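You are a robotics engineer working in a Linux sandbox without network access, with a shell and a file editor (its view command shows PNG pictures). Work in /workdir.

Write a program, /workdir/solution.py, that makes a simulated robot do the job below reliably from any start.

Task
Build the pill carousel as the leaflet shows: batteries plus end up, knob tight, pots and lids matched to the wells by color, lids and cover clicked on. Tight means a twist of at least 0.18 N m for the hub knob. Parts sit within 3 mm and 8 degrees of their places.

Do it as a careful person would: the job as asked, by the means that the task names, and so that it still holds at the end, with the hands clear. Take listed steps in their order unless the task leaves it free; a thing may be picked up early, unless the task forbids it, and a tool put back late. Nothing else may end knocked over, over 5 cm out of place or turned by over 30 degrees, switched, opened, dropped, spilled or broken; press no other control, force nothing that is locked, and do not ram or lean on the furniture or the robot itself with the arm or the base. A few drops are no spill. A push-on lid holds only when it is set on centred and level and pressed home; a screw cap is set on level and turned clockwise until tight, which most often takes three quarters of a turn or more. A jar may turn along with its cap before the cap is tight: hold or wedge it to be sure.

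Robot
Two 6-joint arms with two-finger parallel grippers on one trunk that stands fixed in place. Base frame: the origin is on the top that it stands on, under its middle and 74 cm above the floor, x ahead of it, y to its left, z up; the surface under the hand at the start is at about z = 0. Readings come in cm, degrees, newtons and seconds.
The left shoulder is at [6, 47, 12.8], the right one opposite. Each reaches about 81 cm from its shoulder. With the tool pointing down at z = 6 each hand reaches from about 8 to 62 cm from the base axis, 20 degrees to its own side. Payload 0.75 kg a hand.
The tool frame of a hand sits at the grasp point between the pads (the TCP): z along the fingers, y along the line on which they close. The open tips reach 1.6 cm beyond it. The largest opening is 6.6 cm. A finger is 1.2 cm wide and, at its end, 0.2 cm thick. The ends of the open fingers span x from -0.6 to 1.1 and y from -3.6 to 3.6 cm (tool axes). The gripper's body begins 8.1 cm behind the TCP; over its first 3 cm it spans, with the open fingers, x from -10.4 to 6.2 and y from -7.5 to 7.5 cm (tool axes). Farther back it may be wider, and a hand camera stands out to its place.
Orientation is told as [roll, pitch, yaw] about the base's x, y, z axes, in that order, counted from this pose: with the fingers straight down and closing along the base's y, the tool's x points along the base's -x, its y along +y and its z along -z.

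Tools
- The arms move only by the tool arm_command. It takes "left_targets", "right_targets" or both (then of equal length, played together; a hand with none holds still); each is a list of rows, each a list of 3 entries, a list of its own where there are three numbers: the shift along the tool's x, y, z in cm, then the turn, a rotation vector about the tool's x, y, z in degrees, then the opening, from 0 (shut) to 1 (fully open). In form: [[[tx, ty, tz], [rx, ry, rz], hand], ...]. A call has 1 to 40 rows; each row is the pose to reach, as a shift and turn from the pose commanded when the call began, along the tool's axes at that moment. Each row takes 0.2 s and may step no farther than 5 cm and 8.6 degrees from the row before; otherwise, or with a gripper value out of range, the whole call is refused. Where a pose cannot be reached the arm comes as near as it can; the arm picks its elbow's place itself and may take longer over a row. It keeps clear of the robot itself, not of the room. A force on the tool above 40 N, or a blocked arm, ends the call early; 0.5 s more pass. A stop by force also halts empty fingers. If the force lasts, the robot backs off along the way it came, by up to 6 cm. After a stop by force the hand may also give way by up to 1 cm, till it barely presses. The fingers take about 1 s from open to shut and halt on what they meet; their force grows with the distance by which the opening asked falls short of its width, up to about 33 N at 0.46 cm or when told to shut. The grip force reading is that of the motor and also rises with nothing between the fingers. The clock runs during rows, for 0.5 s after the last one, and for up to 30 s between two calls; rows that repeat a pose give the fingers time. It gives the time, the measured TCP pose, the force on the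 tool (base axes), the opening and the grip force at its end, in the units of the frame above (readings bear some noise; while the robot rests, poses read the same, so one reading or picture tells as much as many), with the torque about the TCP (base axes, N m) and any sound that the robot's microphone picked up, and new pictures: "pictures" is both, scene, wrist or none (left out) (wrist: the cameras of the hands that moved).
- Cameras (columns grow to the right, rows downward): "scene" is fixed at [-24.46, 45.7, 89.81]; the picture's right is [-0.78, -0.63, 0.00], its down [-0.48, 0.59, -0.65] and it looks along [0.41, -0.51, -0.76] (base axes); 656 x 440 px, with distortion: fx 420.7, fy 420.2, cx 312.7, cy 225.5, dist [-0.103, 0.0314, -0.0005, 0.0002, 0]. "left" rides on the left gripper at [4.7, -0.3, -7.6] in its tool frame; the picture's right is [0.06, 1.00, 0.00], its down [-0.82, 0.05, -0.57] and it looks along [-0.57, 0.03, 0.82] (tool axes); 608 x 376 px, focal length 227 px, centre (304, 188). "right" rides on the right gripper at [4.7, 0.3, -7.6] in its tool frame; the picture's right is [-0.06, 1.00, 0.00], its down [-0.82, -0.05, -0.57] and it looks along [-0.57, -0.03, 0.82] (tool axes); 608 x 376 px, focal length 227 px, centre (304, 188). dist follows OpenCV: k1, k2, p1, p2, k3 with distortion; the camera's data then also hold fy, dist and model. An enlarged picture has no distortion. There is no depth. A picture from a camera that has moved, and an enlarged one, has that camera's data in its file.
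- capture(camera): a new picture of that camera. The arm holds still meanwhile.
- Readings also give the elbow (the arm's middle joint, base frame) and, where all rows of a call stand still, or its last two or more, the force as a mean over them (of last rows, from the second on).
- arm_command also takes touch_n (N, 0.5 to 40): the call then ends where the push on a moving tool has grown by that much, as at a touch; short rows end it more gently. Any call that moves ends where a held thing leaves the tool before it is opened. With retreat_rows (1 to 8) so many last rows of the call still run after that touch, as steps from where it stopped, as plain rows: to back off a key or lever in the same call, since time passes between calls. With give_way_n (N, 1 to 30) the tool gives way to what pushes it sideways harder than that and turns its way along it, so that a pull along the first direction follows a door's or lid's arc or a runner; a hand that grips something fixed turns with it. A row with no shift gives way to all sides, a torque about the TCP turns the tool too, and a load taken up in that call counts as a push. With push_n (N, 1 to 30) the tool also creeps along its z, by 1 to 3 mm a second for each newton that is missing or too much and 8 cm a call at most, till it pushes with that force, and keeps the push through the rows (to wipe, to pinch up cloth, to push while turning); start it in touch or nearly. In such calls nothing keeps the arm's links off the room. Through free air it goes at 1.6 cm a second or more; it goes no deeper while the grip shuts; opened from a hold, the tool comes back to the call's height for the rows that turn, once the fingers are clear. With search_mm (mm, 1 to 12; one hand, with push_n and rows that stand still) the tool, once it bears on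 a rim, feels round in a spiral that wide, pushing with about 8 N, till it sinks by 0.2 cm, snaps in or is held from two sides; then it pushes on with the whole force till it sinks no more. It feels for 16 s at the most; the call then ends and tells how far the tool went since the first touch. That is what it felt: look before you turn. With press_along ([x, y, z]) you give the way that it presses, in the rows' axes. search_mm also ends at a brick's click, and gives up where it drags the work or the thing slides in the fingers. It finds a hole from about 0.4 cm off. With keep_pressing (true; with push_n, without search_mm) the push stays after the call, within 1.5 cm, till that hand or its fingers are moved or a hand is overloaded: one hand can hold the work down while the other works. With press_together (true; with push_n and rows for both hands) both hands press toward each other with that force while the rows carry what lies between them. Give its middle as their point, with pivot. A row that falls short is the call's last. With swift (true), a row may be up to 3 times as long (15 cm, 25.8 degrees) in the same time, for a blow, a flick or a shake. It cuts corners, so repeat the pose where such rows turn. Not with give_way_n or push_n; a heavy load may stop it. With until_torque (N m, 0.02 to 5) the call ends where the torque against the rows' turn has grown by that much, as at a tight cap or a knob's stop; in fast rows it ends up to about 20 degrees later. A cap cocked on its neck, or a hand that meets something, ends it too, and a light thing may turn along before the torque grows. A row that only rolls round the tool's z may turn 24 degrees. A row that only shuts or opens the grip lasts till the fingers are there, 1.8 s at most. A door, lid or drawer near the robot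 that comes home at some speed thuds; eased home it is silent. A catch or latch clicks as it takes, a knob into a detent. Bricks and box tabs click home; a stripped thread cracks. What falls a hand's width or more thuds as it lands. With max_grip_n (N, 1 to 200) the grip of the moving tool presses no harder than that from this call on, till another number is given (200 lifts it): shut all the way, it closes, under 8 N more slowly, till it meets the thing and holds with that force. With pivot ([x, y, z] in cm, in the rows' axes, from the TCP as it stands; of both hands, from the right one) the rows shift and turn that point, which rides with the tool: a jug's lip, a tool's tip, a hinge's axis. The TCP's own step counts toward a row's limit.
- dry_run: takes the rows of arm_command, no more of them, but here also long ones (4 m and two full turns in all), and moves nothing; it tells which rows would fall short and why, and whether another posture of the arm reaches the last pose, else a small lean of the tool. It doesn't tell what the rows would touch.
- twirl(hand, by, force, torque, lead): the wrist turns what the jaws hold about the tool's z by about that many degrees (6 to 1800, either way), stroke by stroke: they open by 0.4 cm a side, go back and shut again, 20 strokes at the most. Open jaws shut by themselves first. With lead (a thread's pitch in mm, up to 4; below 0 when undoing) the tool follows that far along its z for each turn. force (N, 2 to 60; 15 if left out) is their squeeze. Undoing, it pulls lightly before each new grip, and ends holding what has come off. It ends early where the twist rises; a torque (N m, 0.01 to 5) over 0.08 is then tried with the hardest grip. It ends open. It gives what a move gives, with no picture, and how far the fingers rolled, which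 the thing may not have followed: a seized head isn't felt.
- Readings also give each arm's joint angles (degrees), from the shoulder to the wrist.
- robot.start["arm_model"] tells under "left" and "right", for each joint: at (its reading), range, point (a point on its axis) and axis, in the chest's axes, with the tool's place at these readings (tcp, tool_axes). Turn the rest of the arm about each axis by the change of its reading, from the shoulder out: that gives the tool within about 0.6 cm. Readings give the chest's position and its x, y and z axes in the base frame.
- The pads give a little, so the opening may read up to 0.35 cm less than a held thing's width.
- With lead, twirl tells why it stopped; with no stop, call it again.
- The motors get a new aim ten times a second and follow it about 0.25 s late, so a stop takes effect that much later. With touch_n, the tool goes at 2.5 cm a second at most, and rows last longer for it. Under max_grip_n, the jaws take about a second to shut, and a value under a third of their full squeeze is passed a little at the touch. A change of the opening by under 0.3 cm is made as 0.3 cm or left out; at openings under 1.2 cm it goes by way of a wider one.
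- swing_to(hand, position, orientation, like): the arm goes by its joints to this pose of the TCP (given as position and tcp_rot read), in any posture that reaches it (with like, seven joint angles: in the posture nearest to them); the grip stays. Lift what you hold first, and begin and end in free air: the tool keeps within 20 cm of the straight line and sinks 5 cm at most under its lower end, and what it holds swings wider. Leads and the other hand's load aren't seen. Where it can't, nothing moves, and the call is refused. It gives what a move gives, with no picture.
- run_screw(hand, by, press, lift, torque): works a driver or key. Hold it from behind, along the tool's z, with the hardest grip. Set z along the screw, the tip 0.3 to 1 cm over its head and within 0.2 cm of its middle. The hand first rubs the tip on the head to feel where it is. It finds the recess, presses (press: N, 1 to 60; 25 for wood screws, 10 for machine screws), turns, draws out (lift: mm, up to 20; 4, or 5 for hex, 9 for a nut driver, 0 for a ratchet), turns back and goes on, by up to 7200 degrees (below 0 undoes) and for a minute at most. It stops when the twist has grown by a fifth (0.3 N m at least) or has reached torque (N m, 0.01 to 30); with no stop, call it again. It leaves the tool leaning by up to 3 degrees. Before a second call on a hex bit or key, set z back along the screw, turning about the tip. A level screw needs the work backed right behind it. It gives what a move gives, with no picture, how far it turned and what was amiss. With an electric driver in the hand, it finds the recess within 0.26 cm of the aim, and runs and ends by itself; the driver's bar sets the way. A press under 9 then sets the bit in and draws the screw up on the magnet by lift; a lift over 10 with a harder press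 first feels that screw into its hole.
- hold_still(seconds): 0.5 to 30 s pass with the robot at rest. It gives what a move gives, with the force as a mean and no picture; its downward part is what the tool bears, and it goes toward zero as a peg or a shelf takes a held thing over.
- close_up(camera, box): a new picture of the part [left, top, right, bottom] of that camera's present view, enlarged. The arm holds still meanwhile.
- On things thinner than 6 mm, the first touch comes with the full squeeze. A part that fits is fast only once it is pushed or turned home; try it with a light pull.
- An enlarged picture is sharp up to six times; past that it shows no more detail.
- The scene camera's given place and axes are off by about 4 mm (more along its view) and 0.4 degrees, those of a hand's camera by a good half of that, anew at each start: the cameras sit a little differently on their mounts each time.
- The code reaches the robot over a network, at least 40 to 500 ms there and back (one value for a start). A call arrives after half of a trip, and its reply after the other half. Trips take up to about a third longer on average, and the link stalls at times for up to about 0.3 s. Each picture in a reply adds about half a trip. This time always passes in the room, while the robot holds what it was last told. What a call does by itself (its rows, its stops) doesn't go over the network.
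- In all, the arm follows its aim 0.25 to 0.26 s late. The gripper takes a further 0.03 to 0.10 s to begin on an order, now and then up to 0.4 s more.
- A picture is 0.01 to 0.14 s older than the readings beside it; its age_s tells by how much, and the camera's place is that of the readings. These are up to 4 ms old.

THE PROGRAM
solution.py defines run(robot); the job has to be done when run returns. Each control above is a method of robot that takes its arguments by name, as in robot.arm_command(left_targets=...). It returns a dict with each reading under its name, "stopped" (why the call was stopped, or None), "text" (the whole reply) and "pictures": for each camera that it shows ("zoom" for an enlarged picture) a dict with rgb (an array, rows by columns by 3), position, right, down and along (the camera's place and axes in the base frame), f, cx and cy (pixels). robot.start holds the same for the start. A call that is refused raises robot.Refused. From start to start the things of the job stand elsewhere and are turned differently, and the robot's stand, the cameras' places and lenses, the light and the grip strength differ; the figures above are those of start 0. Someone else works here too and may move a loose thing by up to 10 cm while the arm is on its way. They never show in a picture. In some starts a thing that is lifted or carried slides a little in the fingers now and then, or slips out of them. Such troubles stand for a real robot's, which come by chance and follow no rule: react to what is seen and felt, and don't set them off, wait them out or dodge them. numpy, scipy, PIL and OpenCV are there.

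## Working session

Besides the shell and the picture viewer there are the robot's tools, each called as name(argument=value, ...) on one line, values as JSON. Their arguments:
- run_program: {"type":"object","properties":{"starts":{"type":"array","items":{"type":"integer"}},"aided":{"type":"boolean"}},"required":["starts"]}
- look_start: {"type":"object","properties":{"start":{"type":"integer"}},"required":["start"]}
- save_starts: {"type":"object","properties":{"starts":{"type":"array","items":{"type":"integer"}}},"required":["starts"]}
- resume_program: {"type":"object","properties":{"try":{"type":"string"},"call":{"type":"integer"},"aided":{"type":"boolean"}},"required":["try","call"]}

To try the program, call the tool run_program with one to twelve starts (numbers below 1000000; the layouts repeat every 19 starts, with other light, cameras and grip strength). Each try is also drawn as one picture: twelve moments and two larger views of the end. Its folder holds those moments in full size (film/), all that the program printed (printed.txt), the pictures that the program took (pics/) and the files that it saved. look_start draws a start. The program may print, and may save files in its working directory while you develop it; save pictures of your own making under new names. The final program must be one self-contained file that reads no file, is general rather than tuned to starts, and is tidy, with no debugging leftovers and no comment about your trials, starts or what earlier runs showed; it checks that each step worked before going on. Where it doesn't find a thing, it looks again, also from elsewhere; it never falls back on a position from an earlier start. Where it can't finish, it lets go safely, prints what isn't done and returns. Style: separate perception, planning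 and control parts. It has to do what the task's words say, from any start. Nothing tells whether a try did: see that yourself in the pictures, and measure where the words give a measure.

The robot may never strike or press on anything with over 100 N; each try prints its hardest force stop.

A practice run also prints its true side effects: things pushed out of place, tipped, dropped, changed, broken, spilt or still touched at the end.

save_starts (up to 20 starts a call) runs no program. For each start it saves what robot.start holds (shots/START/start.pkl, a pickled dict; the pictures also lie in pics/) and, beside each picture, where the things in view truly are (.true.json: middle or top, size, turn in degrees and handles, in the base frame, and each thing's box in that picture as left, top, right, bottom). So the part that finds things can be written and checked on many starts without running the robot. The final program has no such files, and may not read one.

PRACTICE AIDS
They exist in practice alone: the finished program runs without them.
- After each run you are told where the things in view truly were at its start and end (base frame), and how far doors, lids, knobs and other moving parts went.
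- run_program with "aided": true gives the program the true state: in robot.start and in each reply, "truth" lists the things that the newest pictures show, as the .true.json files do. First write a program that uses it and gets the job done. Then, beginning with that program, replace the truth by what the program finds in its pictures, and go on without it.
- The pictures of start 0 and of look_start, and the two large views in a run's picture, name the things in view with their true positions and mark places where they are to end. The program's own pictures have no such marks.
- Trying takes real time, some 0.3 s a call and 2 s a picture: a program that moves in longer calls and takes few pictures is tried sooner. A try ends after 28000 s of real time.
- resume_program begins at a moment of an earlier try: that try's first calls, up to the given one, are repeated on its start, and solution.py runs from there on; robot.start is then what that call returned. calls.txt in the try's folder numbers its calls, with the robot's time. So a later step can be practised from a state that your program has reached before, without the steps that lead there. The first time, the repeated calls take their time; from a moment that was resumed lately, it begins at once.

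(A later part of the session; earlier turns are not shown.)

```bash
cd /workdir && sed -n 290,540p src/i_job.py
```

```text
            arm.slide(*([] if attempt else [shifted(hover, (seat.clear + 0.5 - seat.mouth) * UP)]), hover)
            self.check_load(goal, seat.marks)
            mouth = world.seat_pose(seat)[:3, 3] + seat.mouth * UP + nudge * hover[:3, 0] * [1, 1, 0]
            if not 0.12 < self.load_pose[2, 3] - mouth[2] < 0.6:
                arm.dip(self.foot, mouth[2] + 0.3)
            if arm.line_up(self.foot, mouth, seat.tolerance) < 3 * seat.tolerance and self.sinks(mouth[2]):
                return
            arm.dip(self.foot, mouth[2] + 0.5)
        raise Mishap(f'the {self.load} does not go in')

    def sinks(self, level):
        """Lower the held part; tells whether it gets below this level, as far as its kind can without a push or a turn."""
        for depth in (0.55, 0.9):
            self.arm.dip(self.foot, level - depth)
            note('   ENTRY', self.load, depth, self.load_pose[2, 3] - level, self.load_pose[:3, 3], 'F', self.arm.reading('contact_force'), 'stretch', stretch(self.arm.hand, self.arm.tool), self.link.sounds)  #dev
            if self.load.kind is KNOB or self.load_pose[2, 3] < level - 0.55 * depth:
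                return True
        return False

    def touch(self, arm, spot):
        """Shut the fingers and set their tips on a spot of a level top; returns the point of the tool that touches."""
        tip, axes = lowest_tip(arm.tool), arm.tool[:3, :3]
        arm.set_fingers(0)
        arm.slide(pose(axes, spot - axes @ tip + 1.6 * UP), pose(axes, spot - axes @ tip + 0.7 * UP))
        arm.line_up(tip, spot, 0.15, 3)
        arm.dip(tip, spot[2] - 0.15)
        return tip

    def click(self, part):
        """Press ever harder on the middle of a part that has been set on, until it is heard to snap."""
        arm = self.arm
        tip = self.touch(arm, carry(self.world.pose_of(part), [0, 0, part.kind.height + 0.25]))
        for force in CLICK_FORCES:
            if not self.link.heard_click():
                arm.press(tip, force)
        arm.relax()
        arm.slide(within_reach(arm.hand, shifted(arm.tool, 3 * UP)))
        if not self.link.heard_click():
            raise Mishap(f'the {part} does not click on')

    def tighten(self, seat):
        """Screw the knob down stroke by stroke with a light grip, then nip it up with a firm one."""
        arm, side, level = self.arm, SIDES[self.move.hand], self.load_pose[2, 3]
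        arm.press(self.foot, 2)
        for _ in range(12):
            begin = arm.joints[5]
            try:
                arm.roll(side * begin + 150, 18, until_torque=0.1, max_grip_n=20)
                note('   stroke', 'z', self.load_pose[:3, 3], arm.reading('ft_torque'), arm.gap)  #dev
            except Mishap:
                if self.nip_up():
                    return
            level = max(level - THREAD_PITCH * abs(arm.joints[5] - begin) / 360, self.world.seat_pose(seat)[2, 3])
            arm.relax()
            arm.set_fingers(KNOB.width + 1.2)
            arm.roll(side * arm.joints[5] - 155, 23.5)
            arm.slide(pose(pointing(tool_yaw(arm.tool)), [*self.world.seat_pose(seat)[:2, 3], level + self.foot[2]]))
            arm.set_fingers(0, max_grip_n=20)
            if not self.fits_fingers(KNOB):
                raise Mishap('the knob has come off its pin')
        raise Trouble('the knob does not get tight')

    def nip_up(self):
        """Turn on by degrees; tells whether the twist, with the wrist's own friction in it, has got high enough."""
        arm, peak = self.arm, 0.0
        arm.roll(1.0, 1.0, max_grip_n=200)
        for _ in range(9):
            arm.roll(1.0, 1.0)
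            peak = max(peak, arm.reading('ft_torque')[2])
            note('   nip', arm.reading('ft_torque'), arm.joints[5] - joints_for(arm.hand, arm.aim)[5], arm.gap, self.link.sounds)  #dev
            if peak > TWIST_WANTED:
                break
        return peak > TWIST_ENOUGH

    def insert(self, seat):
        part, world, arm = self.load, self.world, self.arm
        self.approach(seat)
        self.link.sounds = ''
        self.enter(seat)
        goal = world.seat_pose(seat)
        if part.kind is KNOB:
            checkpoint(self, 'knob down')  #dev
            self.tighten(seat)
        elif part.kind is not LID:
            arm.slide(self.tool_for(goal, 0.15 if part.kind is COVER else -0.2), pace=0.45)
            if self.load_pose[2, 3] > goal[2, 3] + (0.9 if part.kind is COVER else 0.5):
                raise Mishap(f'the {part} does not go home')
        note('   HOME', part, self.load_pose[:3, 3] - goal[:3, 3])  #dev
        self.let_go(goal, seat.carrier)
        self.confirm(part, seat)
        if part.kind in (COVER, LID) and not self.link.heard_click():
            self.click(part)
        part.state = 'fitted'

    def confirm(self, part, seat):
        """See that a part sits in its seat; a knob that is tight can't be anywhere else."""
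        world, hand = self.world, self.move.hand
        for swing in (0, 40, -80):
            if swing:
                self.go(hand, spun(shifted(self.arm.tool, 1.5 * UP), swing))
            view = self.look(hand, ball(part.kind, world.seat_pose(seat), 3))
            world.belief.unsettle(seat.marks[-1], 0.1)
            for mark in seat.marks:
                self.eyes.observe(view, mark, 0.6)
            frame = self.eyes.measure_seated(view, part)
            note('   FITTED', part, None if frame is None else (inverse(world.seat_pose(seat)) @ frame)[:3, 3], None if frame is None else yaw_of(inverse(world.seat_pose(seat)) @ frame))  #dev
            if part.kind is KNOB or (frame is not None and is_home(part.kind, inverse(world.seat_pose(seat)) @ frame)):
                return
        if frame is None:
            part.state = 'lost'
        else:
            world.belief.place(part, frame, 0.3)
        raise Mishap(f'the {part} does not sit in its place')

    # ---------------------------------------------------------------- the whole

    def back_off(self):
        """After a mishap, see whether the part is still held, and rise a little."""
        arm = self.arm
        if self.world.hold:
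            arm.set_fingers(0, max_grip_n=200)
            if not self.fits_fingers(self.load.kind):
                self.world.belief.place(self.load, standing(*self.load_pose[:2, 3]))
                self.load.state, self.world.hold = 'lost', None
        if arm.opening == 0 and not self.world.hold:
            arm.set_fingers(max(arm.gap + 1.2, 3.0))
        arm.slide(within_reach(arm.hand, shifted(arm.tool, 3 * UP)))

    def advance(self, part, seat):
        """Make the next move that brings a part toward its seat."""
        world = self.world
        self.find_lost([part, *seat.carrier.stack])
        if part.state == 'held':
            self.move = self.planner.onward(self.move.hand, part, world.held_pose(), world.seat_pose(seat), self.mishaps > 2)
        else:
            self.move = self.planner.move(part, world.seat_pose(seat))
        if self.move.cost == math.inf:
            raise Trouble(f'no hand gets the {part} to its place')
        note('MOVE', part, self.move.hand, 'cost', self.move.cost, 'lean', 180 - tilt_of(self.move.leave.tool), 'twist', self.move.take.tool is not None and twist_of(self.move.hand, self.move.take.tool), twist_of(self.move.hand, self.move.leave.tool), 'play', self.move.take.play, self.move.leave.play, 'stop', None if self.move.stop is None else self.move.stop[:2, 3])  #dev
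        if part.state != 'held':
            if part.kind in LARGE and self.move.stop is None:
                self.preview(seat)
            self.pick(part)
        if self.move.stop is None:
            self.insert(seat)
        else:
            self.set_down()

    def install(self, part, seat):
        upset, self.setbacks = False, 0
        for _ in range(14):
            try:
                if upset and self.move:
                    self.back_off()
                upset = False
                self.advance(part, seat)
            except Mishap as mishap:
                note('MISHAP', mishap, self.link.sounds)  #dev
                upset, self.setbacks, self.mishaps = True, self.setbacks + 1, self.mishaps + 1
            if part.state == 'fitted':
                return
        raise Trouble(f'the {part} could not be fitted')

    def inspect(self):
        """Look the carousel over; returns those of its outer parts that don't show in their places."""
        world = self.world
        unseen = [world.base, world.cover, world.wheel, world.knob, *world.lids.values()]
        world.belief.loosen(world.base, [0.3, 0.3, 2])
        world.belief.loosen(world.wheel, [0.05, 0.05, 4])
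        for hand, tool in itertools.islice(self.planner.viewpoints(world.pose_of(world.wheel)[:2, 3]), 3):
            view = self.view_from(hand, shifted(tool, 5 * UP))
            unseen = [part for part in unseen if not self.eyes.observe(view, part, 1.0, yaws=(-6, 0, 6) if part.kind is WHEEL else (0,))]
            note('INSPECT', [str(part) for part in unseen], world.belief.state(world.wheel))  #dev
            if not unseen:
                break
        return unseen

    def true_up(self):
        """The wheel spins freely, so the work may have turned it: draw it back with the fingertips on a lid."""
        world = self.world
        for _ in range(4):
            unseen = self.inspect()
            stray = yaw_of(inverse(world.pose_of(world.base)) @ world.pose_of(world.wheel))
            if abs(stray) < 3:
                break
            hand, tool, lid = self.planner.handle(world.lids.values())
            arm, top = self.arms[hand], carry(world.pose_of(lid), [0, 0, LID.height])
            self.go(hand, shifted(tool, 3 * UP))
            self.touch(arm, top - 0.2 * UP)
            hub = world.pose_of(world.wheel)[:3, 3]
            arm.slide(*(shifted(tool, spin(2, -share * stray) @ (top - hub) + hub - top - 0.35 * UP) for share in (0.5, 1)), pace=0.2)
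            arm.slide(shifted(arm.tool, 3 * UP))
        if abs(stray) > 6:
            raise Trouble('the wheel does not turn back to its place')
        if unseen:
            raise Trouble(f'the {unseen[0]} does not show in its place')

    def build(self):
        if self.world.lost(BASE):  #dev
            self.survey()
        for part, seat in self.steps():
            if part.state != 'fitted':
                checkpoint(self, str(part))  #dev
                self.install(part, seat)
        checkpoint(self, 'all in')  #dev
        self.true_up()

    def put_away(self):
        """Leave the held part on the free table, or else on whatever is under it."""
        self.back_off()
        if self.world.hold:
            self.mishaps = math.inf
            self.move = self.planner.onward(self.move.hand, self.load, self.world.held_pose(), None, True)
            if self.move.cost < math.inf:
                self.set_down()
            else:
                self.arm.lower_until_touch()
                self.arm.set_fingers(WIDEST)
                self.load.state, self.world.hold = 'lost', None

    def withdraw(self):
        """Let go of whatever is held and take both hands away."""
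        for _ in range(5):
            with contextlib.suppress(Mishap):
                if self.world.hold:
                    self.put_away()
                for hand in sorted(set(SIDES) - self.parked):
                    self.park(hand)
                return


def run(robot):
    job = Builder(robot)
    restore(job)  #dev
    try:
        job.build()
        print('The carousel is built.')
    except Exception as trouble:
        note(_traceback.format_exc())  #dev
        left = [str(part) for part, _ in job.steps() if part.state != 'fitted']
        print(f'Stopped: {trouble}. Not fitted: {", ".join(left) or "nothing"}.')
    job.withdraw()
```

```bash
cd /workdir && cat src/f_sight.py
```

```text
# ======================================================================================
# Perception: finding the parts, telling their colours and keeping track of them.
# ======================================================================================

HUES = {'red': (1, 5), 'orange': (22, 5), 'yellow': (45, 6), 'green': (124, 22), 'blue': (222, 10), 'purple': (272, 15),
        'pink': (335, 9)}


def colour_cost(seen, colour):
    hue, spread = HUES[colour]
    return 2.0 if seen is None else min(abs(wrap(seen[0] - hue)) / spread, 4.0)


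def discord(part, tints):
    """How much more these tints speak for another colour than for the part's."""
    tints = [seen for seen in tints if seen is not None]
    if not part.colour or not tints:
        return 0.0
    costs = {colour: np.mean([colour_cost(seen, colour) for seen in tints]) for colour in COLOURS}
    return costs[part.colour] - min(costs.values())


def looks_like(kind, seen):
    """Whether a tint could be that of this kind of part."""
    if seen is None:
        return False
    hue, saturation, brightness = seen
    if kind in (POT, LID):
        return saturation > 0.15 and min(colour_cost(seen, colour) for colour in COLOURS) < 3
    if kind is BUSHING:
        return 20 < hue < 60 and saturation > 0.52
    if kind in (BASE, KNOB):
        return brightness < 0.6 and saturation * brightness < 0.17
    return saturation < 0.35 and (kind is BATTERY or brightness > 0.25)


def is_home(kind, offset):
    """Whether a part with this pose relative to its seat counts as being in it, or as ready to be clicked on."""
    if kind in (COVER, LID):
        return np.linalg.norm(offset[:2, 3]) < 0.45 and abs(offset[2, 3]) < 1.0 and tilt_of(offset) < 14
    turned = kind is WHEEL and abs(yaw_of(offset)) > 5
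    return np.linalg.norm(offset[:2, 3]) < 0.28 and abs(offset[2, 3]) < 0.4 and tilt_of(offset) < 6 and not turned


@dataclass
class Hold:
    """A part between a hand's fingers, with its pose in the axes of that hand's camera as it was gripped and as last seen."""
    hand: str
    part: Part
    gripped: np.ndarray
    seen: np.ndarray


class World:
    """The parts and what is known of their places."""

    def __init__(self):
        self.belief, self.hold = Belief(), None
        self.leaflet, self.base, self.wheel, self.cover, self.bushing, self.knob = (
            Part(kind) for kind in (LEAFLET, BASE, WHEEL, COVER, BUSHING, KNOB))
        self.batteries = [Part(BATTERY), Part(BATTERY)]
        self.pots, self.lids = ({colour: Part(kind, colour) for colour in COLOURS} for kind in (POT, LID))
        self.parts = [self.leaflet, self.base, self.wheel, *self.pots.values(), *self.lids.values(), self.cover,
                      *self.batteries, self.knob, self.bushing]

    def pose_of(self, part):
        return self.belief.pose_of(part)

    def seat_pose(self, seat):
        return self.pose_of(seat.carrier) @ seat.offset

    def take_hold(self, hand, part, held):
        self.belief.place(part, self.pose_of(part))
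        seen = inverse(self.belief.mount(hand)) @ held
        part.state, self.hold = 'held', Hold(hand, part, seen, seen)

    def held_pose(self):
        """The held part's pose in the tool's axes."""
        return self.belief.mount(self.hold.hand) @ self.hold.seen

    def is_holding(self, hand):
        return self.hold is not None and self.hold.hand == hand

    def lost(self, kind=None):
        return [part for part in self.parts if part.state == 'lost' and kind in (None, part.kind)]

    def solids(self, near, within, but=()):
        """The (shape, pose) pairs of the resting parts around a point."""
        resting = [(part, self.pose_of(part)) for part in self.parts
                   if part not in but and all(member.state in ('loose', 'fitted') for member in part.stack)]
        return [(part.kind.shape, frame) for part, frame in resting
                if np.linalg.norm(frame[:2, 3] - near[:2]) < within + part.kind.radius + 7 * (part.kind is BASE)]

    def room_at(self, points, but=()):
        """How far points just above the table are from the known things."""
        points = np.c_[points[:, :2], np.full(len(points), 0.2)]
        room = FIXTURES.distances(points)
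        for shape, frame in self.solids(points.mean(0), np.ptp(points, axis=0).max() + 12, but):
            room = np.minimum(room, shape.distances(carry(inverse(frame), points)))
        return room


class Eyes:
    """Takes pictures and feeds what they show to the world."""

    def __init__(self, link, world):
        self.link, self.world, self.belief = link, world, world.belief
        self.lenses = {source: View(picture) for source, picture in link.robot.start['pictures'].items()}

    def take(self, source, box=None):
        lens = self.lenses[source]
        box = box or [0, 0, lens.width, lens.height]
        picture = self.link.call('close_up', camera=source, box=[float(value) for value in box])['pictures']['zoom']
        return self.correct(View(picture, source, self.link.readings.get(f'{source}_finger_gap')))

    def correct(self, view):
        """Bring a view's camera, and the fingers and their load before it, up to date with the belief."""
        view.camera = self.belief.camera(view.source, view.read_camera)
        if view.source in SIDES:
            view.blockers = [(fingers_shape(view.gap), self.tool_of(view))]
        if self.world.is_holding(view.source):
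            view.blockers.append((self.world.hold.part.kind.shape, view.camera @ self.world.hold.seen))
        return view

    def tool_of(self, view):
        return view.camera @ inverse(self.belief.mount(view.source))

    def aim_at(self, source, points, tool=None):
        """An enlarged picture that holds these points; a hand's camera needs its tool's pose."""
        lens = self.lenses[source]
        if source in SIDES:
            lens.camera = tool @ self.belief.mount(source)
        size = np.array([lens.width, lens.height], float)
        pixels = np.clip(lens.project(points), 0, size)
        extent = size * np.clip((np.ptp(pixels, axis=0) / size).max(), 0.25, 1)
        corner = np.clip((pixels.min(0) + pixels.max(0) - extent) / 2, 0, size - extent)
        return self.take(source, [*corner, *(corner + extent)])

    def around(self, part, frame):
        return self.world.solids(frame[:3, 3], part.kind.radius + 5, [part])

    def observe(self, view, part, radius, slack=RESTING, yaws=(0,)):
        """Look for a resting part near its believed place and take in what shows; tells whether it is there."""
        frame = self.world.pose_of(part)
        others = self.around(part, frame)
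        fit = match(self.correct(view), part.kind.shape, [spun(frame, yaw) for yaw in yaws], radius, slack, others)
        likely = fit.support > 0.42 and fit.count > 25 and discord(part, [skin_tint(view, part.kind, fit.pose, others)]) < 1.5
        surprise = self.belief.see(view, part, fit) if likely else math.inf
        note('   observe', part, view.source, 'sup', fit.support, fit.count, 'miss', fit.pose[:3, 3] - frame[:3, 3], turn_vector(fit.pose[:3, :3] @ frame[:3, :3].T), 'sur', surprise, 'now', self.belief.state(part), 'tint', skin_tint(view, part.kind, fit.pose, others))  #dev
        return surprise < GATE

    def missing(self, view, parts):
        """Those of the resting parts that ought to show plainly in a view and don't."""
        for part in parts:
            frame = self.world.pose_of(part)
            others = self.around(part, frame)
            if part.kind.radius > 15 * view.pixel_size(frame[:3, 3]) and share_in_sight(view, part.kind.shape, frame, others) > 0.8:
                fit = match(view, part.kind.shape, [frame], 1.0, RESTING, others)
                note('   audit', part, fit.support, fit.count)  #dev
                if fit.support < 0.35:
                    yield part

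    def candidates(self, view, kind, attitude):
        """Fits of this kind of part on the free table, each with its merit."""
        small = min(kind.radius, 2.4)
        for frame, scale in comb(view, kind, attitude, lambda points: self.world.room_at(points) > small - 0.8,
                                 len(self.world.lost(kind)) + 2):
            others = self.world.solids(frame[:3, 3], kind.radius + 5)
            fit = polish(view, kind.shape, frame, scale, (2, 2, 6, 1, 1, 0.6), others)
            fit.tint = skin_tint(view, kind, fit.pose, others)
            merit = fit.support * min(1.0, 0.3 + share_in_sight(view, kind.shape, fit.pose, others)) if fit.count else 0
            if merit > 0.35: note('   cand', kind.name, view.source, 'merit', merit, fit.support, fit.count, fit.pose[:3, 3], yaw_of(fit.pose), fit.tint, looks_like(kind, fit.tint))  #dev
            if merit > kind.least_merit and looks_like(kind, fit.tint):
                yield merit, view, fit, frame

    def find(self, kind, views, attitude=UPRIGHT):
        """Give the lost parts of a kind the places of the best candidates in these views."""
        lost, chosen, sure = self.world.lost(kind), [], 0
        for view in views:
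            if sure < len(lost):
                chosen = sorted(chosen + list(self.candidates(self.correct(view), kind, attitude)), key=lambda found: -found[0])
                chosen = [found for k, found in enumerate(chosen)
                          if all(distance(found[3], other[3]) > 1.6 * max(kind.radius, 2) for other in chosen[:k])]
                sure = sum(found[0] > kind.least_merit + 0.15 for found in chosen)
        costs = np.zeros((len(chosen), len(lost)))
        for row, (merit, _, fit, _) in enumerate(chosen):
            others = self.world.solids(fit.pose[:3, 3], 8)
            tints = [fit.tint, *(skin_tint(self.correct(view), kind, fit.pose, others) for view in views)]
            costs[row] = [discord(part, tints) - 2 * merit for part in lost]
        for row, column in zip(*linear_sum_assignment(np.minimum(costs, 0))):
            if costs[row, column] < 0:
                self.adopt(lost[column], *chosen[row][1:])

    def adopt(self, part, view, fit, frame):
        """Begin to track a part from a fit and the resting pose that goes with it."""
        if part.kind is WHEEL:
            fit.pose = self.match_wells(view, fit.pose)
        if part.kind is BATTERY and is_lying(frame):
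            fit.pose, frame = self.match_ends(view, fit.pose, frame)
        if part.kind.period or is_lying(frame):
            frame = spun(frame, yaw_of(fit.pose) - yaw_of(frame))
        self.belief.place(part, frame, max(2.0, part.kind.radius / 5))
        part.state = 'loose'
        self.belief.see(view, part, fit)
        note('found', part, self.belief.state(part), 'sup', fit.support, fit.tint)  #dev

    def match_wells(self, view, frame):
        """The wheel's pose, turned by whole wells so that their colours agree."""
        rims = [carry(frame, circle(2.14, WELL_RIM, WELLS[colour])) for colour in COLOURS]
        seen = [tint(view, rim[view.shows(rim)]) for rim in rims]
        shift = min(range(7), key=lambda k: sum(min(colour_cost(seen[(i + k) % 7], colour), 4) for i, colour in enumerate(COLOURS)))
        return frame @ standing(0, 0, 0, -shift * 360 / 7)

    @staticmethod
    def match_ends(view, *frames):
        """These poses of a lying battery, turned end for end if its green end shows where the silver one should."""
        ends = [carry(frames[0], [[0, 0, z] for z in np.linspace(low, low + 1, 8)]) for low in (0.5, 3.5)]
        redness = [np.median(view.sample(view.lab, view.project(end + 0.8 * UP))[:, 1]) for end in ends]
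        note('   ends', redness)  #dev
        flip = pose(turn([180, 0, 0]), [0, 0, BATTERY.height]) if redness[0] > redness[1] else UPRIGHT
        return [frame @ flip for frame in frames]

    def calibrate(self, part, views):
        """Learn the errors of the arms and cameras from every view that shows enough of a large part."""
        for view in views:
            frame = self.world.pose_of(part)
            if share_in_sight(self.correct(view), part.kind.shape, frame) > 0.35:
                self.observe(view, part, 3.0, VAGUE, (-4, 0, 4))

    def measure_hold(self, view, margin):
        """Take in how the held part sits between the fingers; tells whether it shows there."""
        hold, tool = self.world.hold, self.tool_of(self.correct(view))
        view.blockers.pop()
        frame, pads = view.camera @ hold.gripped, carry(tool, [0, 0, TIP - 0.5])
        strays = [pose(None, pads - drop * UP) @ pose(turn(swing * tool[:3, 1])) @ shifted(frame, -pads)
                  for swing in (-30, -20, -10, 0, 10, 20, 30) for drop in (0, 0.8)]
        fit, firm = verify(view, hold.part.kind.shape, frame, self.around(hold.part, frame), strays, margin)
        note('   in hand', hold.part, 'sup', fit.support, fit.count, 'firm' if firm else 'SLID', 'pos', (inverse(tool) @ fit.pose)[:3, 3], 'moved', tool[:3, :3].T @ (fit.pose[:3, 3] - frame[:3, 3]), tool[:3, :3].T @ turn_vector(fit.pose[:3, :3] @ frame[:3, :3].T), 'tint', skin_tint(view, hold.part.kind, fit.pose))  #dev
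        if fit.support < 0.36:
            return False
        hold.seen = inverse(view.camera) @ fit.pose
        if not firm or np.linalg.norm(fit.pose[:3, 3] - frame[:3, 3]) > 0.35:
            hold.gripped = hold.seen
        return True

    def measure_seated(self, view, part):
        """The pose of a part that has just been let go, or None if it doesn't show where it was left."""
        frame = self.world.pose_of(part)
        strays = [shifted(frame, lift * UP) for lift in (0, 0.7, 1.4, 2.1)]
        fit, firm = verify(self.correct(view), part.kind.shape, frame, self.around(part, frame), strays)
        note('   seated', part, 'sup', fit.support, fit.count, firm, fit.pose[:3, 3] - frame[:3, 3], tilt_of(fit.pose))  #dev
        if fit.support < 0.42:
            return None
        if firm and self.belief.see(view, part, fit) < GATE:
            return self.world.pose_of(part)
        return fit.pose
```

```bash
cd /workdir && cat exp/guard.py && cat tools/g5.py && cat tools/m3.py tools/m4.py && cat tools/mock.py && cat tools/harness.py
```

```text
def _main(robot):
    rng = np.random.default_rng(1); out = []
    for hand, count in (('left', 420), ('right', 180)):
        home = around(hand, 30, -40, 28)
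        robot.swing_to(hand=hand, position=home[:3, 3].tolist(), orientation=Rotation.from_matrix(home[:3, :3] @ TOOL_DOWN).as_euler('xyz', degrees=True).tolist())
        for k in range(count):
            lean, twist = rng.choice([-30, -20, -10, 0, 0, 10, 20, 28, 45]), rng.uniform(-150, 150)
            if k % 3:
                spot = around(hand, rng.uniform(11, 24), rng.uniform(-110, 60), 0)[:3, 3]
            else:
                a = rng.uniform(-110, 110); spot = rng.uniform(6, 20) * spin(2, a)[:, 0]
            b = heading(spot - shoulder(hand)); axes = pointing(b + twist, lean)
            top = 22
            start = pose(axes, [*(spot[:2] + ([0, 0] if k % 3 else [8, 0])), top]) if not k % 3 else pose(axes, [*(shoulder(hand)[:2] + 28 * spin(2, b)[:2, 0]), top])
            tools = [pose(pointing(b), [*start[:2, 3], 26]), start] + [pose(axes, [*spot[:2], z]) for z in np.arange(top, 0.9, -1.5)]
            rows = [[m[:3, 3].tolist(), turn_vector(m[:3, :3]).tolist(), 0.85] for m in inverse(home) @ np.array(tools)]
            try: text = robot.dry_run(**{hand + '_targets': rows})['text']
            except robot.Refused as e: text = 'REFUSED ' + str(e)
            out.append((hand, lean, twist, tools, text))
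        home = around(hand, 30, 0, 28)
        robot.swing_to(hand=hand, position=home[:3, 3].tolist(), orientation=Rotation.from_matrix(home[:3, :3] @ TOOL_DOWN).as_euler('xyz', degrees=True).tolist())
        _pickle.dump(out, open('guard.pkl', 'wb'))
from g1 import *
from scipy.optimize import differential_evolution
S=[s for s in S if s[0]=='foot']
rows=[(s[1],s[k],k==5,s) for s in S for k in (4,5) if s[k] is not None]
y=np.array([r[2] for r in rows]); R=np.array([r[1][:3,:3] for r in rows]); t=np.array([r[1][:3,3]-shoulder(r[0])*[1,1,0] for r in rows])
zs=np.linspace(0,1,7)
def score(x):
    Rr,H,m,xt0,xt1,yt,xb0,xb1,yb=x
    pts=[(a+(b-a)*s,sg*(yt+(yb-yt)*s),1.7-7*s) for a,b in ((xt0,xb0),(xt1,xb1),((xt0+xt1)/2,0)) for s in zs for sg in (-1,1)]+[(a,b,-7.5) for a in (-2.6,2.6) for b in (-7.5,0,7.5)]+[(-11,b,-9.6) for b in (-2.6,2.6)]+[(6,0,-7.3)]
    Q=np.einsum('nij,pj->npi',R,np.array(pts))+t[:,None]; r=np.hypot(Q[...,0],Q[...,1])-Rr; z=Q[...,2]-H
    return (np.hypot(np.maximum(r,0),np.maximum(z,0))+np.minimum(np.maximum(r,z),0)).min(1)-m
res=differential_evolution(lambda x:np.mean(np.log1p(np.exp(np.clip(4*score(x)*np.where(y,1,-1),-30,5)))),[(6,13),(4,12),(0,3),(-4,0),(0,4),(2,8),(-5,0),(0,5),(3,8)],seed=1,maxiter=60,popsize=8,polish=False)
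s=score(res.x); print(res.x,round(res.fun,3),'false free',int(((s>0)&y).sum()),np.sort(s[y])[::-1][:12].round(1),'false block',int(((s<0)&~y).sum()),np.sort(s[~y])[:12].round(1))
for k in np.argsort(-s*y)[:8]: r=rows[k]; print(r[0],r[3][2],round(r[3][3]),r[1][:3,3],round(bearing(r[0],r[1])),s[k].round(1),joints_for(r[0],r[1]).round())
for k in np.argsort(s*~y)[:8]: r=rows[k]; print(r[0],r[3][2],round(r[3][3]),r[1][:3,3],round(bearing(r[0],r[1])),s[k].round(1),joints_for(r[0],r[1]).round())
"""mock on the last checkpoint of survey runs: m3.py RUN..."""
from mock import *
for run in sys.argv[1:]:
    cks=sorted(glob.glob(f'/workdir/runs/{run}/ck_*.pkl'),key=lambda f:int(f.split('_')[-1][:-4]))
    w=loadworld(cks[-1]); print('==',run,'L',int(run.split('start')[1])%19,'leaflet',w.belief.state(w.leaflet),flush=True)
    for p in w.lost():
        w.belief.place(p,standing(30,0)); w.belief.place(p,Planner(w).free_spots(p,'right' if p.colour else 'left')[-1]); p.state='loose'
    try: main(w)
    except Exception: traceback.print_exc()
    sys.stdout.flush()
"""why no grasp: m4.py RUN part-name-index [seat]"""
from mock import *
import collections
def why(P,hand,kind,tool,obstacles):
    raised=shifted(tool,3*UP); joints=joints_for(hand,tool)
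    if stretch(hand,raised)>PRECISE_STRETCH: return 'reach',PRECISE_STRETCH-stretch(hand,raised)
    over=np.abs(joints-JOINT_RANGE.mean(1))-(np.ptp(JOINT_RANGE,axis=1)/2-8)
    if (over>0).any(): return 'joint%d'%over.argmax(),-over.max()
    points,needs=hand_points(min(kind.width+.7,WIDEST)); low=carry(tool,points); pts=np.r_[low,low+6*UP]; needs=np.tile(needs,2)
    worst=[((sh.distances(carry(inverse(f),pts))-needs).min(),(sh.distances(carry(inverse(f),pts))-needs).argmin(),sh) for sh,f in obstacles]
    v,k,sh=min(worst,key=lambda t:t[0]); name=next((K.name for K in (BASE,WHEEL,COVER,BATTERY,BUSHING,KNOB,POT,LID,LEAFLET) if K.shape is sh),'fix')
    return name+str(np.round(points[k%len(points)]).astype(int).tolist())+('^' if k>=len(points) else ''),v
def table(w,part,frame,leans=(-30,-20,-10,0,10,20,28,36,45)):
    P=Planner(w); obs=P.obstacles(frame[:3,3],16,[part]); pt=grip_point(part.kind,frame); print(part,frame[:3,3],yaw_of(frame))
    for hand in SIDES:
        for lean in leans:
            yaws=(90,270) if part.kind is COVER else range(0,360,15)
            r=[(why(P,hand,part.kind,grip_pose(part.kind,pt,yaw_of(frame)+y,lean),obs),round(twist_of(hand,grip_pose(part.kind,pt,yaw_of(frame)+y,lean)))) for y in yaws]
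            r=sorted([x for x in r if x[0][0]!='reach'],key=lambda x:-x[0][1] if not x[0][0].startswith('joint') else 50)
            if r: print('  ',hand,lean,[(a[0],round(float(a[1]),1),t) for a,t in r[:3]])
def load(run):
    cks=sorted(glob.glob(f'/workdir/runs/{run}/ck_*.pkl'),key=lambda f:int(f.split('_')[-1][:-4])); return loadworld(cks[-1])
if __name__=='__main__':
    w=load('018_start19'); table(w,w.batteries[0],w.pose_of(w.batteries[0]))
    w=load('018_start28'); table(w,w.batteries[1],w.pose_of(w.batteries[1]))
    w=load('018_start34'); table(w,w.batteries[0],w.pose_of(w.batteries[0]))
    w=load('018_start20'); table(w,w.cover,w.pose_of(w.cover)); table(w,w.cover,w.pose_of(w.base)@standing(13.72,0,3.2))
    w=load('018_start21'); table(w,w.pots['orange'],w.pose_of(w.pots['orange']))
    w=load('018_start31'); table(w,w.lids['orange'],w.pose_of(w.lids['orange']))
"""kinematic dry run of the job from a checkpoint: mock.py RUN [CALL]"""
from dev import *
import traceback
use(globals())
class Robot:
    class Refused(Exception): pass
    def __init__(s):
        s.start=pickle.load(open('/workdir/shots/0/start.pkl','rb')); s.r={k:v for k,v in s.start.items() if k!='pictures'}; s.r['text']=''; s.r['stopped']=None
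        s.aim={h:pose(Rotation.from_euler('xyz',s.r[h+'_tcp_rot'],degrees=True).as_matrix()@TOOL_DOWN,s.r[h+'_position']) for h in SIDES}; s.calls=0; s.time=0; s.strokes=0
    def out(s,h,**k):
        q=joints_for(h,s.aim[h]); T=tool_at(h,q+0.46*gravity_load(h,q))
        s.r=dict(s.r,text='',stopped=None); s.r[h+'_position']=T[:3,3].tolist(); s.r[h+'_tcp_rot']=Rotation.from_matrix(T[:3,:3]@TOOL_DOWN).as_euler('xyz',degrees=True).tolist(); s.r[h+'_ft_torque']=[0,0,.5]; s.r.update(k); s.calls+=1
        return s.r
    def swing_to(s,hand,position,orientation,like):
        s.aim[hand]=pose(Rotation.from_euler('xyz',orientation,degrees=True).as_matrix()@TOOL_DOWN,position); return s.out(hand)
    def arm_command(s,**k):
        h='left' if 'left_targets' in k else 'right'; rows=k[h+'_targets']; assert 0<len(rows)<=40; last=np.eye(4)
        for t,r,g in rows:
            T=pose(turn(r),t); roll=abs(r[0])+abs(r[1])+np.abs(t).sum()<1e-6
            assert np.linalg.norm(T[:3,3]-last[:3,3])<=5 and angle_apart(T,last)<=(24 if roll else 8.6) and 0<=g<=1; last=T
        s.aim[h]=s.aim[h]@last; s.time+=.2*len(rows)+.5; extra={h+'_finger_gap':g*6.6 if g else (job.world.hold.part.kind.width-.12 if job.world.hold else 0)}
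        if 'until_torque' in k:
            s.strokes+=1
            if s.strokes==7: extra['stopped']='torque'
        return s.out(h,**extra)
def main(ck,verbose=False,tweak=None):
    global job
    G['checkpoint']=lambda *a:None; G['_traceback']=traceback
    G['note']=lambda *w:print(*[f'{x:.1f}' if isinstance(x,float) else x for x in w]) if any(k in str(w[0]) for k in (('MOVE',) if verbose else ())+('MISHAP','tight','Trace','SEARCH','INSPECT')) else None
    robot=Robot(); job=Builder(robot); w=loadworld(ck) if isinstance(ck,str) else ck
    for h in SIDES: w.belief.mean[w.belief.slots[h]]=0
    job.world=job.eyes.world=job.planner.world=w; job.eyes.belief=w.belief
    for a in job.arms.values(): a.belief=w.belief
    if tweak: tweak(w)
    e=job.eyes; e.take=lambda *a,**k:None; e.correct=lambda v:v; e.observe=lambda *a,**k:True; e.missing=lambda *a:[]; e.measure_hold=lambda *a:True
    e.measure_seated=lambda v,p:w.pose_of(p); job.fits_fingers=lambda kind:job.arm.opening==0
    press=Arm.press
    def fake(arm,point,force):
        if force>=17: job.link.sounds+='snap'
    Arm.press=fake; Arm.band=lambda s,j:np.zeros(6)
    moves=[]; adv=job.pick
    def pick(part): moves.append((str(part),job.move.hand[0],round(job.move.cost,1),round(math.degrees(math.asin(job.move.leave.tool[2,0]))*-1),job.move.stop is not None)); adv(part)
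    job.pick=pick
    insp=job.inspect; state=[0]
    def inspect():
        state[0]+=1; w.belief.mean[w.belief.slots[w.wheel][2]]=5 if state[0]==1 else 0
        return insp()
    job.inspect=inspect
    t=time.process_time()
    try: job.build()
    except Exception: traceback.print_exc()
    job.withdraw()
    print('calls',robot.calls,'time',round(robot.time),'cpu',round(time.process_time()-t),'moves',len(moves),'leans',[(m[0],m[3]) for m in moves if m[3]>12 or m[3]<0],'max cost',max([m[2] for m in moves]+[0]),'left',[str(p) for p,_ in job.steps() if p.state!='fitted'])
if __name__=='__main__':
    run=sys.argv[1]; cks=sorted(glob.glob(f'/workdir/runs/{run}/ck_*.pkl'),key=lambda f:int(f.split('_')[-1][:-4]))
    main(cks[min(1,len(cks)-1)],len(sys.argv)>2)


# ---------------------------------------------------------------- development harness
import pickle as _pickle, time as _time, traceback as _traceback, os as _os
np.set_printoptions(precision=2, suppress=True, linewidth=200)


class _Recorder:
    def __init__(self, robot):
        self._robot, self.start, self.Refused = robot, robot.start, robot.Refused
        self.log, self.pictures, self.clock = [('start', {}, self._strip(robot.start))], 0, _time.time()
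        self.file = open('notes.txt', 'w')

    def _strip(self, reply):
        kept = dict(reply)
        kept['pictures'] = {k: {a: b for a, b in v.items() if a != 'rgb'} for k, v in (reply.get('pictures') or {}).items()}
        return kept

    def __getattr__(self, name):
        def call(**arguments):
            try:
                reply = getattr(self._robot, name)(**arguments)
            except self.Refused as error:
                self.log.append((name, arguments, {'refused': str(error)}))
                note('REFUSED', name, error)
                raise
            self.log.append((name, arguments, self._strip(reply)))
            self.pictures += bool(reply.get('pictures'))
            if reply.get('stopped'):
                note('STOPPED', reply['stopped'])
            return reply
        return call

    def save(self):
        _pickle.dump(self.log, open('log.pkl', 'wb'))


_REC = None


def note(*words):
    if _REC is not None:
        words = [f'{w:.2f}' if isinstance(w, float) else str(w) for w in words]
        print(f'[{len(_REC.log) - 1} p{_REC.pictures} {_time.time() - _REC.clock:.0f}s]', *words, file=_REC.file, flush=True)


def run(robot):
    global _REC
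    _REC = _Recorder(robot)
    try:
        _main(_REC)
    except Exception:
        note(_traceback.format_exc())
        print('CRASH', _traceback.format_exc()[-150:])
    finally:
        note('END cpu', _time.process_time())
        _REC.save()


RESUME = None


def checkpoint(job, name):
    world = job.world
    index = lambda p: None if p is None else world.parts.index(p)
    state = dict(mean=world.belief.mean, spread=world.belief.spread, parked=job.parked, move=job.move and dict(vars(job.move), take=vars(job.move.take), leave=vars(job.move.leave)),
                 hold=world.hold and dict(vars(world.hold), part=index(world.hold.part)),
                 slots={k if isinstance(k, str) else index(k): v for k, v in world.belief.slots.items()},
                 parts=[{k: index(v) if k == 'carrier' else v for k, v in vars(p).items() if k != 'kind'} for p in world.parts],
                 arms={h: {k: v for k, v in vars(a).items() if k not in ('link', 'belief')} for h, a in job.arms.items()})
    number = len(_REC.log) - 1 + (RESUME[1] if RESUME else 0)
    _pickle.dump(state, open(f'ck_{number}.pkl', 'wb'))
    note('CHECKPOINT', number, name)


def restore(job):
    if RESUME:
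        state, world = _pickle.load(open(f'/workdir/runs/{RESUME[0]}/ck_{RESUME[1]}.pkl', 'rb')), job.world
        world.belief.mean, world.belief.spread, job.parked = state['mean'], state['spread'], state['parked']
        world.belief.slots = {k if isinstance(k, str) else world.parts[k]: v for k, v in state['slots'].items()}
        for part, values in zip(world.parts, state['parts']):
            vars(part).update(values)
            part.carrier = None if values.get('carrier') is None else world.parts[values['carrier']]
        h, m = state.get('hold'), state['move']
        world.hold = h and Hold(**dict(h, part=world.parts[h['part']]))
        job.move = m and Move(**dict(m, take=Grasp(**m['take']), leave=Grasp(**m['leave'])))
        for hand, values in state['arms'].items():
            vars(job.arms[hand]).update(values)
        first = _pickle.load(open(f'/workdir/shots/{int(RESUME[0].split("start")[1].split("_")[0]) % 19}/start.pkl', 'rb'))
        job.eyes.lenses = {source: View(picture) for source, picture in first['pictures'].items()}
```

```bash
cd /workdir && cat src/d_fit.py; ls runs | tail -30; df -h /workdir | tail -1
```

```text
# ======================================================================================
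# Perception: fitting a shape's edges to a picture.
# ======================================================================================

TABLE_DEPTH, TABLE_SIDE = 72.0, 72.0
VAGUE, RESTING, FIRM = (6, 6, 6, 2, 2, 2), (1.5, 1.5, 4, 1.5, 1.5, 0.4), (0.6, 0.6, 2, 0.3, 0.3, 0.15)


class View:
    """A picture without distortion, and the camera that took it."""

    def __init__(self, picture, source=None, gap=None):
        self.source, self.gap = source, gap
        self.rgb = np.ascontiguousarray(picture['rgb'])
        self.f, self.centre = picture['f'], np.array([picture['cx'], picture['cy']])
        self.height, self.width = self.rgb.shape[:2]
        axes = np.array([picture['right'], picture['down'], picture['along']], float).T
        self.read_camera = pose(Rotation.from_matrix(axes).as_matrix(), picture['position'])
        self.camera = self.read_camera
        self.lab = cv2.cvtColor(self.rgb.astype(np.float32) / 255, cv2.COLOR_RGB2Lab)
        self.smooth = cv2.GaussianBlur(self.lab, (0, 0), 0.8)
        self.blockers = []
        self._edge_maps = {}

    @property
    def eye(self):
        return self.camera[:3, 3]

    def project(self, points):
        local = carry(inverse(self.camera), points)
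        return self.centre + self.f * local[..., :2] / np.maximum(local[..., 2:], 0.1)

    def rays(self, pixels):
        flat = (np.asarray(pixels, float) - self.centre) / self.f
        return np.concatenate([flat, np.ones_like(flat[..., :1])], -1) @ self.camera[:3, :3].T

    def on_level(self, pixels, z):
        rays = self.rays(pixels)
        return self.eye + rays * (z - self.eye[2]) / np.minimum(rays[..., 2:], -1e-3)

    def inside(self, pixels, border=2):
        return np.all((pixels > border) & (pixels < np.array([self.width, self.height]) - border), -1)

    def pixel_size(self, point):
        return max(carry(inverse(self.camera), point)[2], 1.0) / self.f

    def sample(self, image, pixels):
        grid = (np.asarray(pixels) - 0.5).astype(np.float32).reshape(len(pixels), -1, 2)
        values = cv2.remap(image, grid, None, cv2.INTER_LINEAR, borderMode=cv2.BORDER_REPLICATE)
        return values.reshape(*np.shape(pixels)[:-1], *image.shape[2:])

    def shows(self, points, others=()):
        """Which points lie in the picture and behind none of the (shape, pose) pairs."""
        seen = self.inside(self.project(points))
        for shape, frame in itertools.chain(self.blockers, others):
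            if seen.any():
                back = inverse(frame)
                seen[seen] = ~shape.hides(carry(back, points[seen]), carry(back, self.eye), 0.08)
        return seen

    def edge_maps(self, scale):
        """For each of eight directions, how strong an edge runs that way within `scale` pixels."""
        if scale not in self._edge_maps:
            small = cv2.resize(self.lab, None, fx=1 / scale, fy=1 / scale, interpolation=cv2.INTER_AREA)
            small = cv2.GaussianBlur(small, (0, 0), 0.6)
            gx, gy = (cv2.Sobel(small, cv2.CV_32F, *order) / 8 for order in ((1, 0), (0, 1)))
            xx, yy, xy = (gx * gx).sum(2), (gy * gy).sum(2), (gx * gy).sum(2)
            power = np.sqrt((xx - yy) ** 2 + 4 * xy ** 2)
            normal = 0.5 * np.arctan2(2 * xy, xx - yy)
            strength = power / (power + 9)
            maps = [strength * np.exp(4 * (np.cos(2 * (normal - k * np.pi / 8)) - 1)) for k in range(8)]
            maps = [cv2.GaussianBlur(m.astype(np.float32), (0, 0), 0.7) for m in maps]
            maps = [m - 0.7 * cv2.blur(m, (11, 11)) for m in maps]
            self._edge_maps[scale] = np.pad(np.array(maps), ((0, 0), (1, 1), (1, 1)))
        return self._edge_maps[scale]

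    def edge_strength(self, x, y, depth, directions, scale):
        """The edge maps at points that are given in the camera's axes."""
        maps, zoom = self.edge_maps(scale), np.float32(self.f / scale) / np.maximum(depth, np.float32(0.1))
        columns = np.clip(np.float32(self.centre[0] / scale + 1) + x * zoom, 0, maps.shape[2] - 1).astype(np.int32)
        rows = np.clip(np.float32(self.centre[1] / scale + 1) + y * zoom, 0, maps.shape[1] - 1).astype(np.int32)
        return maps[directions, rows, columns]

    def has_edges(self, points, pixels):
        """Which points are in sight and have a fair share of edges within so many pixels."""
        strong = (self.edge_maps(2).max(0) > 0.2).astype(np.float32)
        size = int(pixels * 1.3) | 1
        near = cv2.blur(strong, (size, size)) * size
        return self.shows(points) & (self.sample(near, self.project(points) / 2 + 1) > 2.5)


class Fit:
    """A pose, the share of the shape's visible edges that the picture bears out, and the pose's information."""

    def __init__(self, frame, support=0.0, count=0, information=None):
        self.pose, self.support, self.count, self.information = frame, support, count, information


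def visible_edges(view, shape, frame, others=(), spacing=4.0):
    """The shape's edge points that the view shows, their pixels and the edges' normals in the picture."""
    eye = carry(inverse(frame), view.eye)
    local, along = shape.edges(eye, max(spacing * view.pixel_size(frame[:3, 3]), 0.05))
    keep = ~shape.hides(local, eye)
    keep[keep] = view.shows(carry(frame, local[keep]), others)
    local, along = local[keep], along[keep]
    pixels = view.project(carry(frame, local))
    tangents = unit(view.project(carry(frame, local + 0.01 * along)) - pixels + 1e-12)
    return local, pixels, np.c_[-tangents[:, 1], tangents[:, 0]]


def edge_candidates(view, pixels, normals, reach):
    """Along each normal: where edges of that direction lie and how much each one counts."""
    steps = np.arange(-reach - 1, reach + 1.01, 0.5)
    line = pixels[:, None] + steps[None, :, None] * normals[:, None]
    aside = np.c_[normals[:, 1], -normals[:, 0]][:, None]
    left, middle, right = (view.sample(view.smooth, line + k * aside) for k in (-1.2, 0, 1.2))
    profile = (left + middle + right) / 3
    across = np.linalg.norm(profile[:, 2:] - profile[:, :-2], axis=2)
    along = np.linalg.norm(right - left, axis=2)[:, 1:-1] / 2.4
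    before, peak, after = across[:, :-2], across[:, 1:-1], across[:, 2:]
    is_edge = (peak > before) & (peak >= after) & (peak > 1.0) & (along[:, 1:-1] < 0.5 * peak + 0.3)
    offsets = steps[2:-2] + 0.25 * (before - after) / np.minimum(before - 2 * peak + after, -1e-6)
    return np.where(is_edge, offsets, 0), is_edge * peak ** 2 / (peak ** 2 + 6)


def refine(view, shape, frame, slack, others=(), reach=5.0, prior=None):
    """Pull the shape's edges onto the picture's.

    `slack` holds the standard deviations (three turns, three shifts, base axes) of the pose about `prior`.
    """
    prior = frame if prior is None else prior
    stiffness = np.diag(1 / np.square(slack))
    support, count, information = 0.0, 0, np.zeros((6, 6))
    grain = max(1.0, 0.025 / view.pixel_size(frame[:3, 3]))
    for width in grain * np.geomspace(reach / 2, 0.6, 6):
        local, pixels, normals = visible_edges(view, shape, frame, others)
        count = len(local)
        if count < 10:
            return Fit(frame)
        offsets, weights = edge_candidates(view, pixels, normals, math.ceil(3 * width))
        for _ in range(3):
            points = carry(frame, local)
            now = view.project(points)
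            misses = offsets - ((now - pixels) * normals).sum(1)[:, None]
            likely = weights * np.exp(-0.5 * (misses / width) ** 2)
            total = likely.sum(1)
            miss = (likely * misses).sum(1) / np.maximum(total, 1e-9)
            trust = weights.max(1) * total / (total + 0.15)
            pull = np.stack([((view.project(points + 1e-3 * axis) - now) * normals).sum(1) for axis in np.eye(3)], 1) / 1e-3
            jacobian = np.c_[np.radians(np.cross(points - frame[:3, 3], pull)), pull]
            information = jacobian.T @ (jacobian * trust[:, None]) / (1 + width) ** 2
            strain = np.r_[turn_vector(frame[:3, :3] @ prior[:3, :3].T), frame[:3, 3] - prior[:3, 3]]
            step = np.linalg.solve(information + stiffness,
                                   jacobian.T @ (trust * miss) / (1 + width) ** 2 - stiffness @ strain)
            frame = pose(turn(step[:3]) @ frame[:3, :3], frame[:3, 3] + step[3:])
        support = float((weights * np.exp(-0.5 * (misses / (0.9 * grain)) ** 2)).max(1).mean())
    return Fit(frame, support, count, information)


def sweep(view, shape, frame, radius, others=(), keep=3):
    """The best matches of the shape within `radius` cm of its pose, across the line of sight."""
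    middle = frame[:3, 3]
    sight = unit(middle - view.eye)
    span = np.linalg.norm(middle - view.eye)
    pixel = view.pixel_size(middle)
    scale = int(np.clip(round(radius / pixel / 25), 1, 4))
    local, pixels, normals = visible_edges(view, shape, frame, others, 2.5 * scale)
    if len(local) < 10:
        return []
    chosen = np.linspace(0, len(local) - 1, min(len(local), 250)).astype(int)
    bins = np.round(np.arctan2(normals[chosen, 1], normals[chosen, 0]) * 8 / np.pi).astype(int) % 8
    side = unit(np.cross(view.camera[:3, 1], sight))
    steps = np.arange(-radius, radius + 1e-6, scale * pixel)
    grid = np.stack(np.meshgrid(steps, steps), -1).reshape(-1, 2)
    swings = turn(np.degrees(grid / span) @ np.array([side, np.cross(sight, side)]))
    seen = (view.camera[:3, :3].T @ swings).astype(np.float32) @ (carry(frame, local[chosen]) - view.eye).T.astype(np.float32)
    scores = view.edge_strength(seen[:, 0], seen[:, 1], seen[:, 2], bins, scale).mean(1).reshape(len(steps), len(steps))
    peaks = np.flatnonzero(scores >= cv2.dilate(scores, np.ones((5, 5))))
    best = peaks[np.argsort(-scores.flat[peaks])[:keep]]
    return [(scores.flat[k], pose(swings[k] @ frame[:3, :3], view.eye + swings[k] @ (middle - view.eye)), scale)
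            for k in best]


def match(view, shape, frames, radius, slack, others=()):
    """The best fit of the shape within `radius` cm of any of these poses."""
    starts = sorted(((*start, frame) for frame in frames for start in sweep(view, shape, frame, radius, others)),
                    key=lambda start: -start[0])
    fits = [polish(view, shape, start, scale, slack, others, frame) for score, start, scale, frame in starts[:3]
            if score > 0.7 * starts[0][0]]
    return max(fits, key=lambda fit: fit.support, default=Fit(frames[0]))


def polish(view, shape, frame, scale, slack, others=(), prior=None):
    prior = frame if prior is None else prior
    rough = refine(view, shape, frame, slack, others, 2.5 * scale + 2, prior)
    return refine(view, shape, rough.pose, slack, others, 3.0, prior)


def verify(view, shape, frame, others=(), strays=(), margin=0.07):
    """A fit that keeps close to the pose unless a free one is better by the margin, and whether it did keep close.

    If neither is good, free ones are also begun from the stray poses; these must be better by twice the margin.
    """
    firm = match(view, shape, [frame], 0.5, FIRM, others)
    free = polish(view, shape, firm.pose, 1, VAGUE, others)
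    if len(strays) and max(firm.support, free.support) < 0.55:
        stray = match(view, shape, strays, 1.0, VAGUE, others)
        free = stray if stray.support > max(firm.support + 2 * margin, free.support) else free
    note('     verify firm', firm.support, 'free', free.support)  #dev
    return (free, False) if free.support > firm.support + margin else (firm, True)


def share_in_sight(view, shape, frame, others=()):
    """How much shows of those edges that face the camera."""
    eye = carry(inverse(frame), view.eye)
    local, _ = shape.edges(eye, 0.5)
    return float(view.shows(carry(frame, local[~shape.hides(local, eye)]), others).mean())


def comb(view, kind, attitude, is_free, keep):
    """The best matches of a resting part anywhere on the free table."""
    tile, period = max(8.0, 1.5 * kind.radius), 360 if is_lying(attitude) else kind.period or 1
    found = []
    for x, y in itertools.product(np.arange(tile / 2, TABLE_DEPTH, tile), np.arange(tile / 2 - TABLE_SIDE, TABLE_SIDE, tile)):
        middle = np.array([x, y, attitude[2, 3]])
        pixel = view.pixel_size(middle)
        if not 8 < kind.radius / pixel < view.width or not view.inside(view.project(middle), -0.7 * tile / pixel):
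            continue
        scale = int(np.clip(kind.radius / pixel / 15, 2, 5))
        steps = np.arange(-tile / 2, tile / 2, scale * pixel)
        shifts = np.c_[np.stack(np.meshgrid(steps, steps), -1).reshape(-1, 2), np.zeros(len(steps) ** 2)]
        likely = is_free(middle + shifts) & view.has_edges(middle + shifts + UP * kind.height / 2, kind.radius / pixel)
        for yaw in np.arange(0, period, max(3.0, min(12.0, 60 * scale * pixel / kind.radius))) if likely.any() else ():
            frame = standing(x, y, 0, yaw) @ attitude
            if kind is LEAFLET and (abs(wrap(yaw)) > 45 or x < 30):
                continue
            scores = np.zeros((len(steps), len(steps)), np.float32)
            scores.flat[likely] = match_scores(view, kind.shape, frame, shifts[likely], scale)
            peaks = np.flatnonzero((scores >= cv2.dilate(scores, np.ones((7, 7)))) & (scores > 0.12))
            found += [(scores.flat[k], shifted(frame, shifts[k]), scale) for k in peaks[np.argsort(-scores.flat[peaks])[:3]]]
    best = []
    for _, frame, scale in sorted(found, key=lambda match: -match[0]):
        if len(best) < keep and all(distance(frame, other) > 1.5 or abs(wrap(yaw_of(frame) - yaw_of(other))) > 25 for other, _ in best):
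            best.append((frame, scale))
    return best


def match_scores(view, shape, frame, shifts, scale):
    """How well the picture's edges match the shape's, for each shift of its pose."""
    eye = carry(inverse(frame), view.eye)
    local, along = shape.edges(eye, 2.5 * scale * view.pixel_size(frame[:3, 3]))
    chosen = np.flatnonzero(~shape.hides(local, eye))
    chosen = chosen[::1 + len(chosen) // 100]
    if not len(chosen):
        return 0
    points = carry(frame, local[chosen])
    tangents = view.project(points + 0.01 * along[chosen] @ frame[:3, :3].T) - view.project(points)
    bins = np.round(np.arctan2(tangents[:, 0], -tangents[:, 1]) * 8 / np.pi).astype(int) % 8
    seen = (shifts @ view.camera[:3, :3]).astype(np.float32)[:, None] + carry(inverse(view.camera), points).astype(np.float32)
    return view.edge_strength(seen[..., 0], seen[..., 1], seen[..., 2], bins, scale).mean(1)


def tint(view, points):
    """Hue, saturation and brightness of the more colourful half of these points, or None if there are too few."""
    if len(points) < 4:
        return None
    rgb = view.sample(view.rgb, view.project(points)).astype(np.float32) / 255
    saturation = np.ptp(rgb, axis=1) / (rgb.max(1) + 0.1)
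    middle = np.median(rgb[saturation >= np.median(saturation)], axis=0)
    return cv2.cvtColor(middle[None, None], cv2.COLOR_RGB2HSV)[0, 0]


def skin_tint(view, kind, frame, others=()):
    """The tint of what shows of a part, taken a little inside its outline."""
    skin = kind.skin[~kind.shape.hides(kind.skin, carry(inverse(frame), view.eye))]
    skin = skin[view.shows(carry(frame, skin), others)]
    return tint(view, carry(frame, skin * [0.8, 0.8, 1]))
013_start22
013_start43
014_start1
014_start22
015_start14
015_start2
015_start6
016_start6
017_start24
017_start27
017_start30
017_start35
018_start19
018_start20
018_start21
018_start23
018_start26
018_start28
018_start29
018_start31
018_start34
018_start36
018_start37
018_start41
019_start19
020_start19
020_start20
020_start27
020_start31
021_start19
/dev/vda        252G  2.4G   79G   3% /
```

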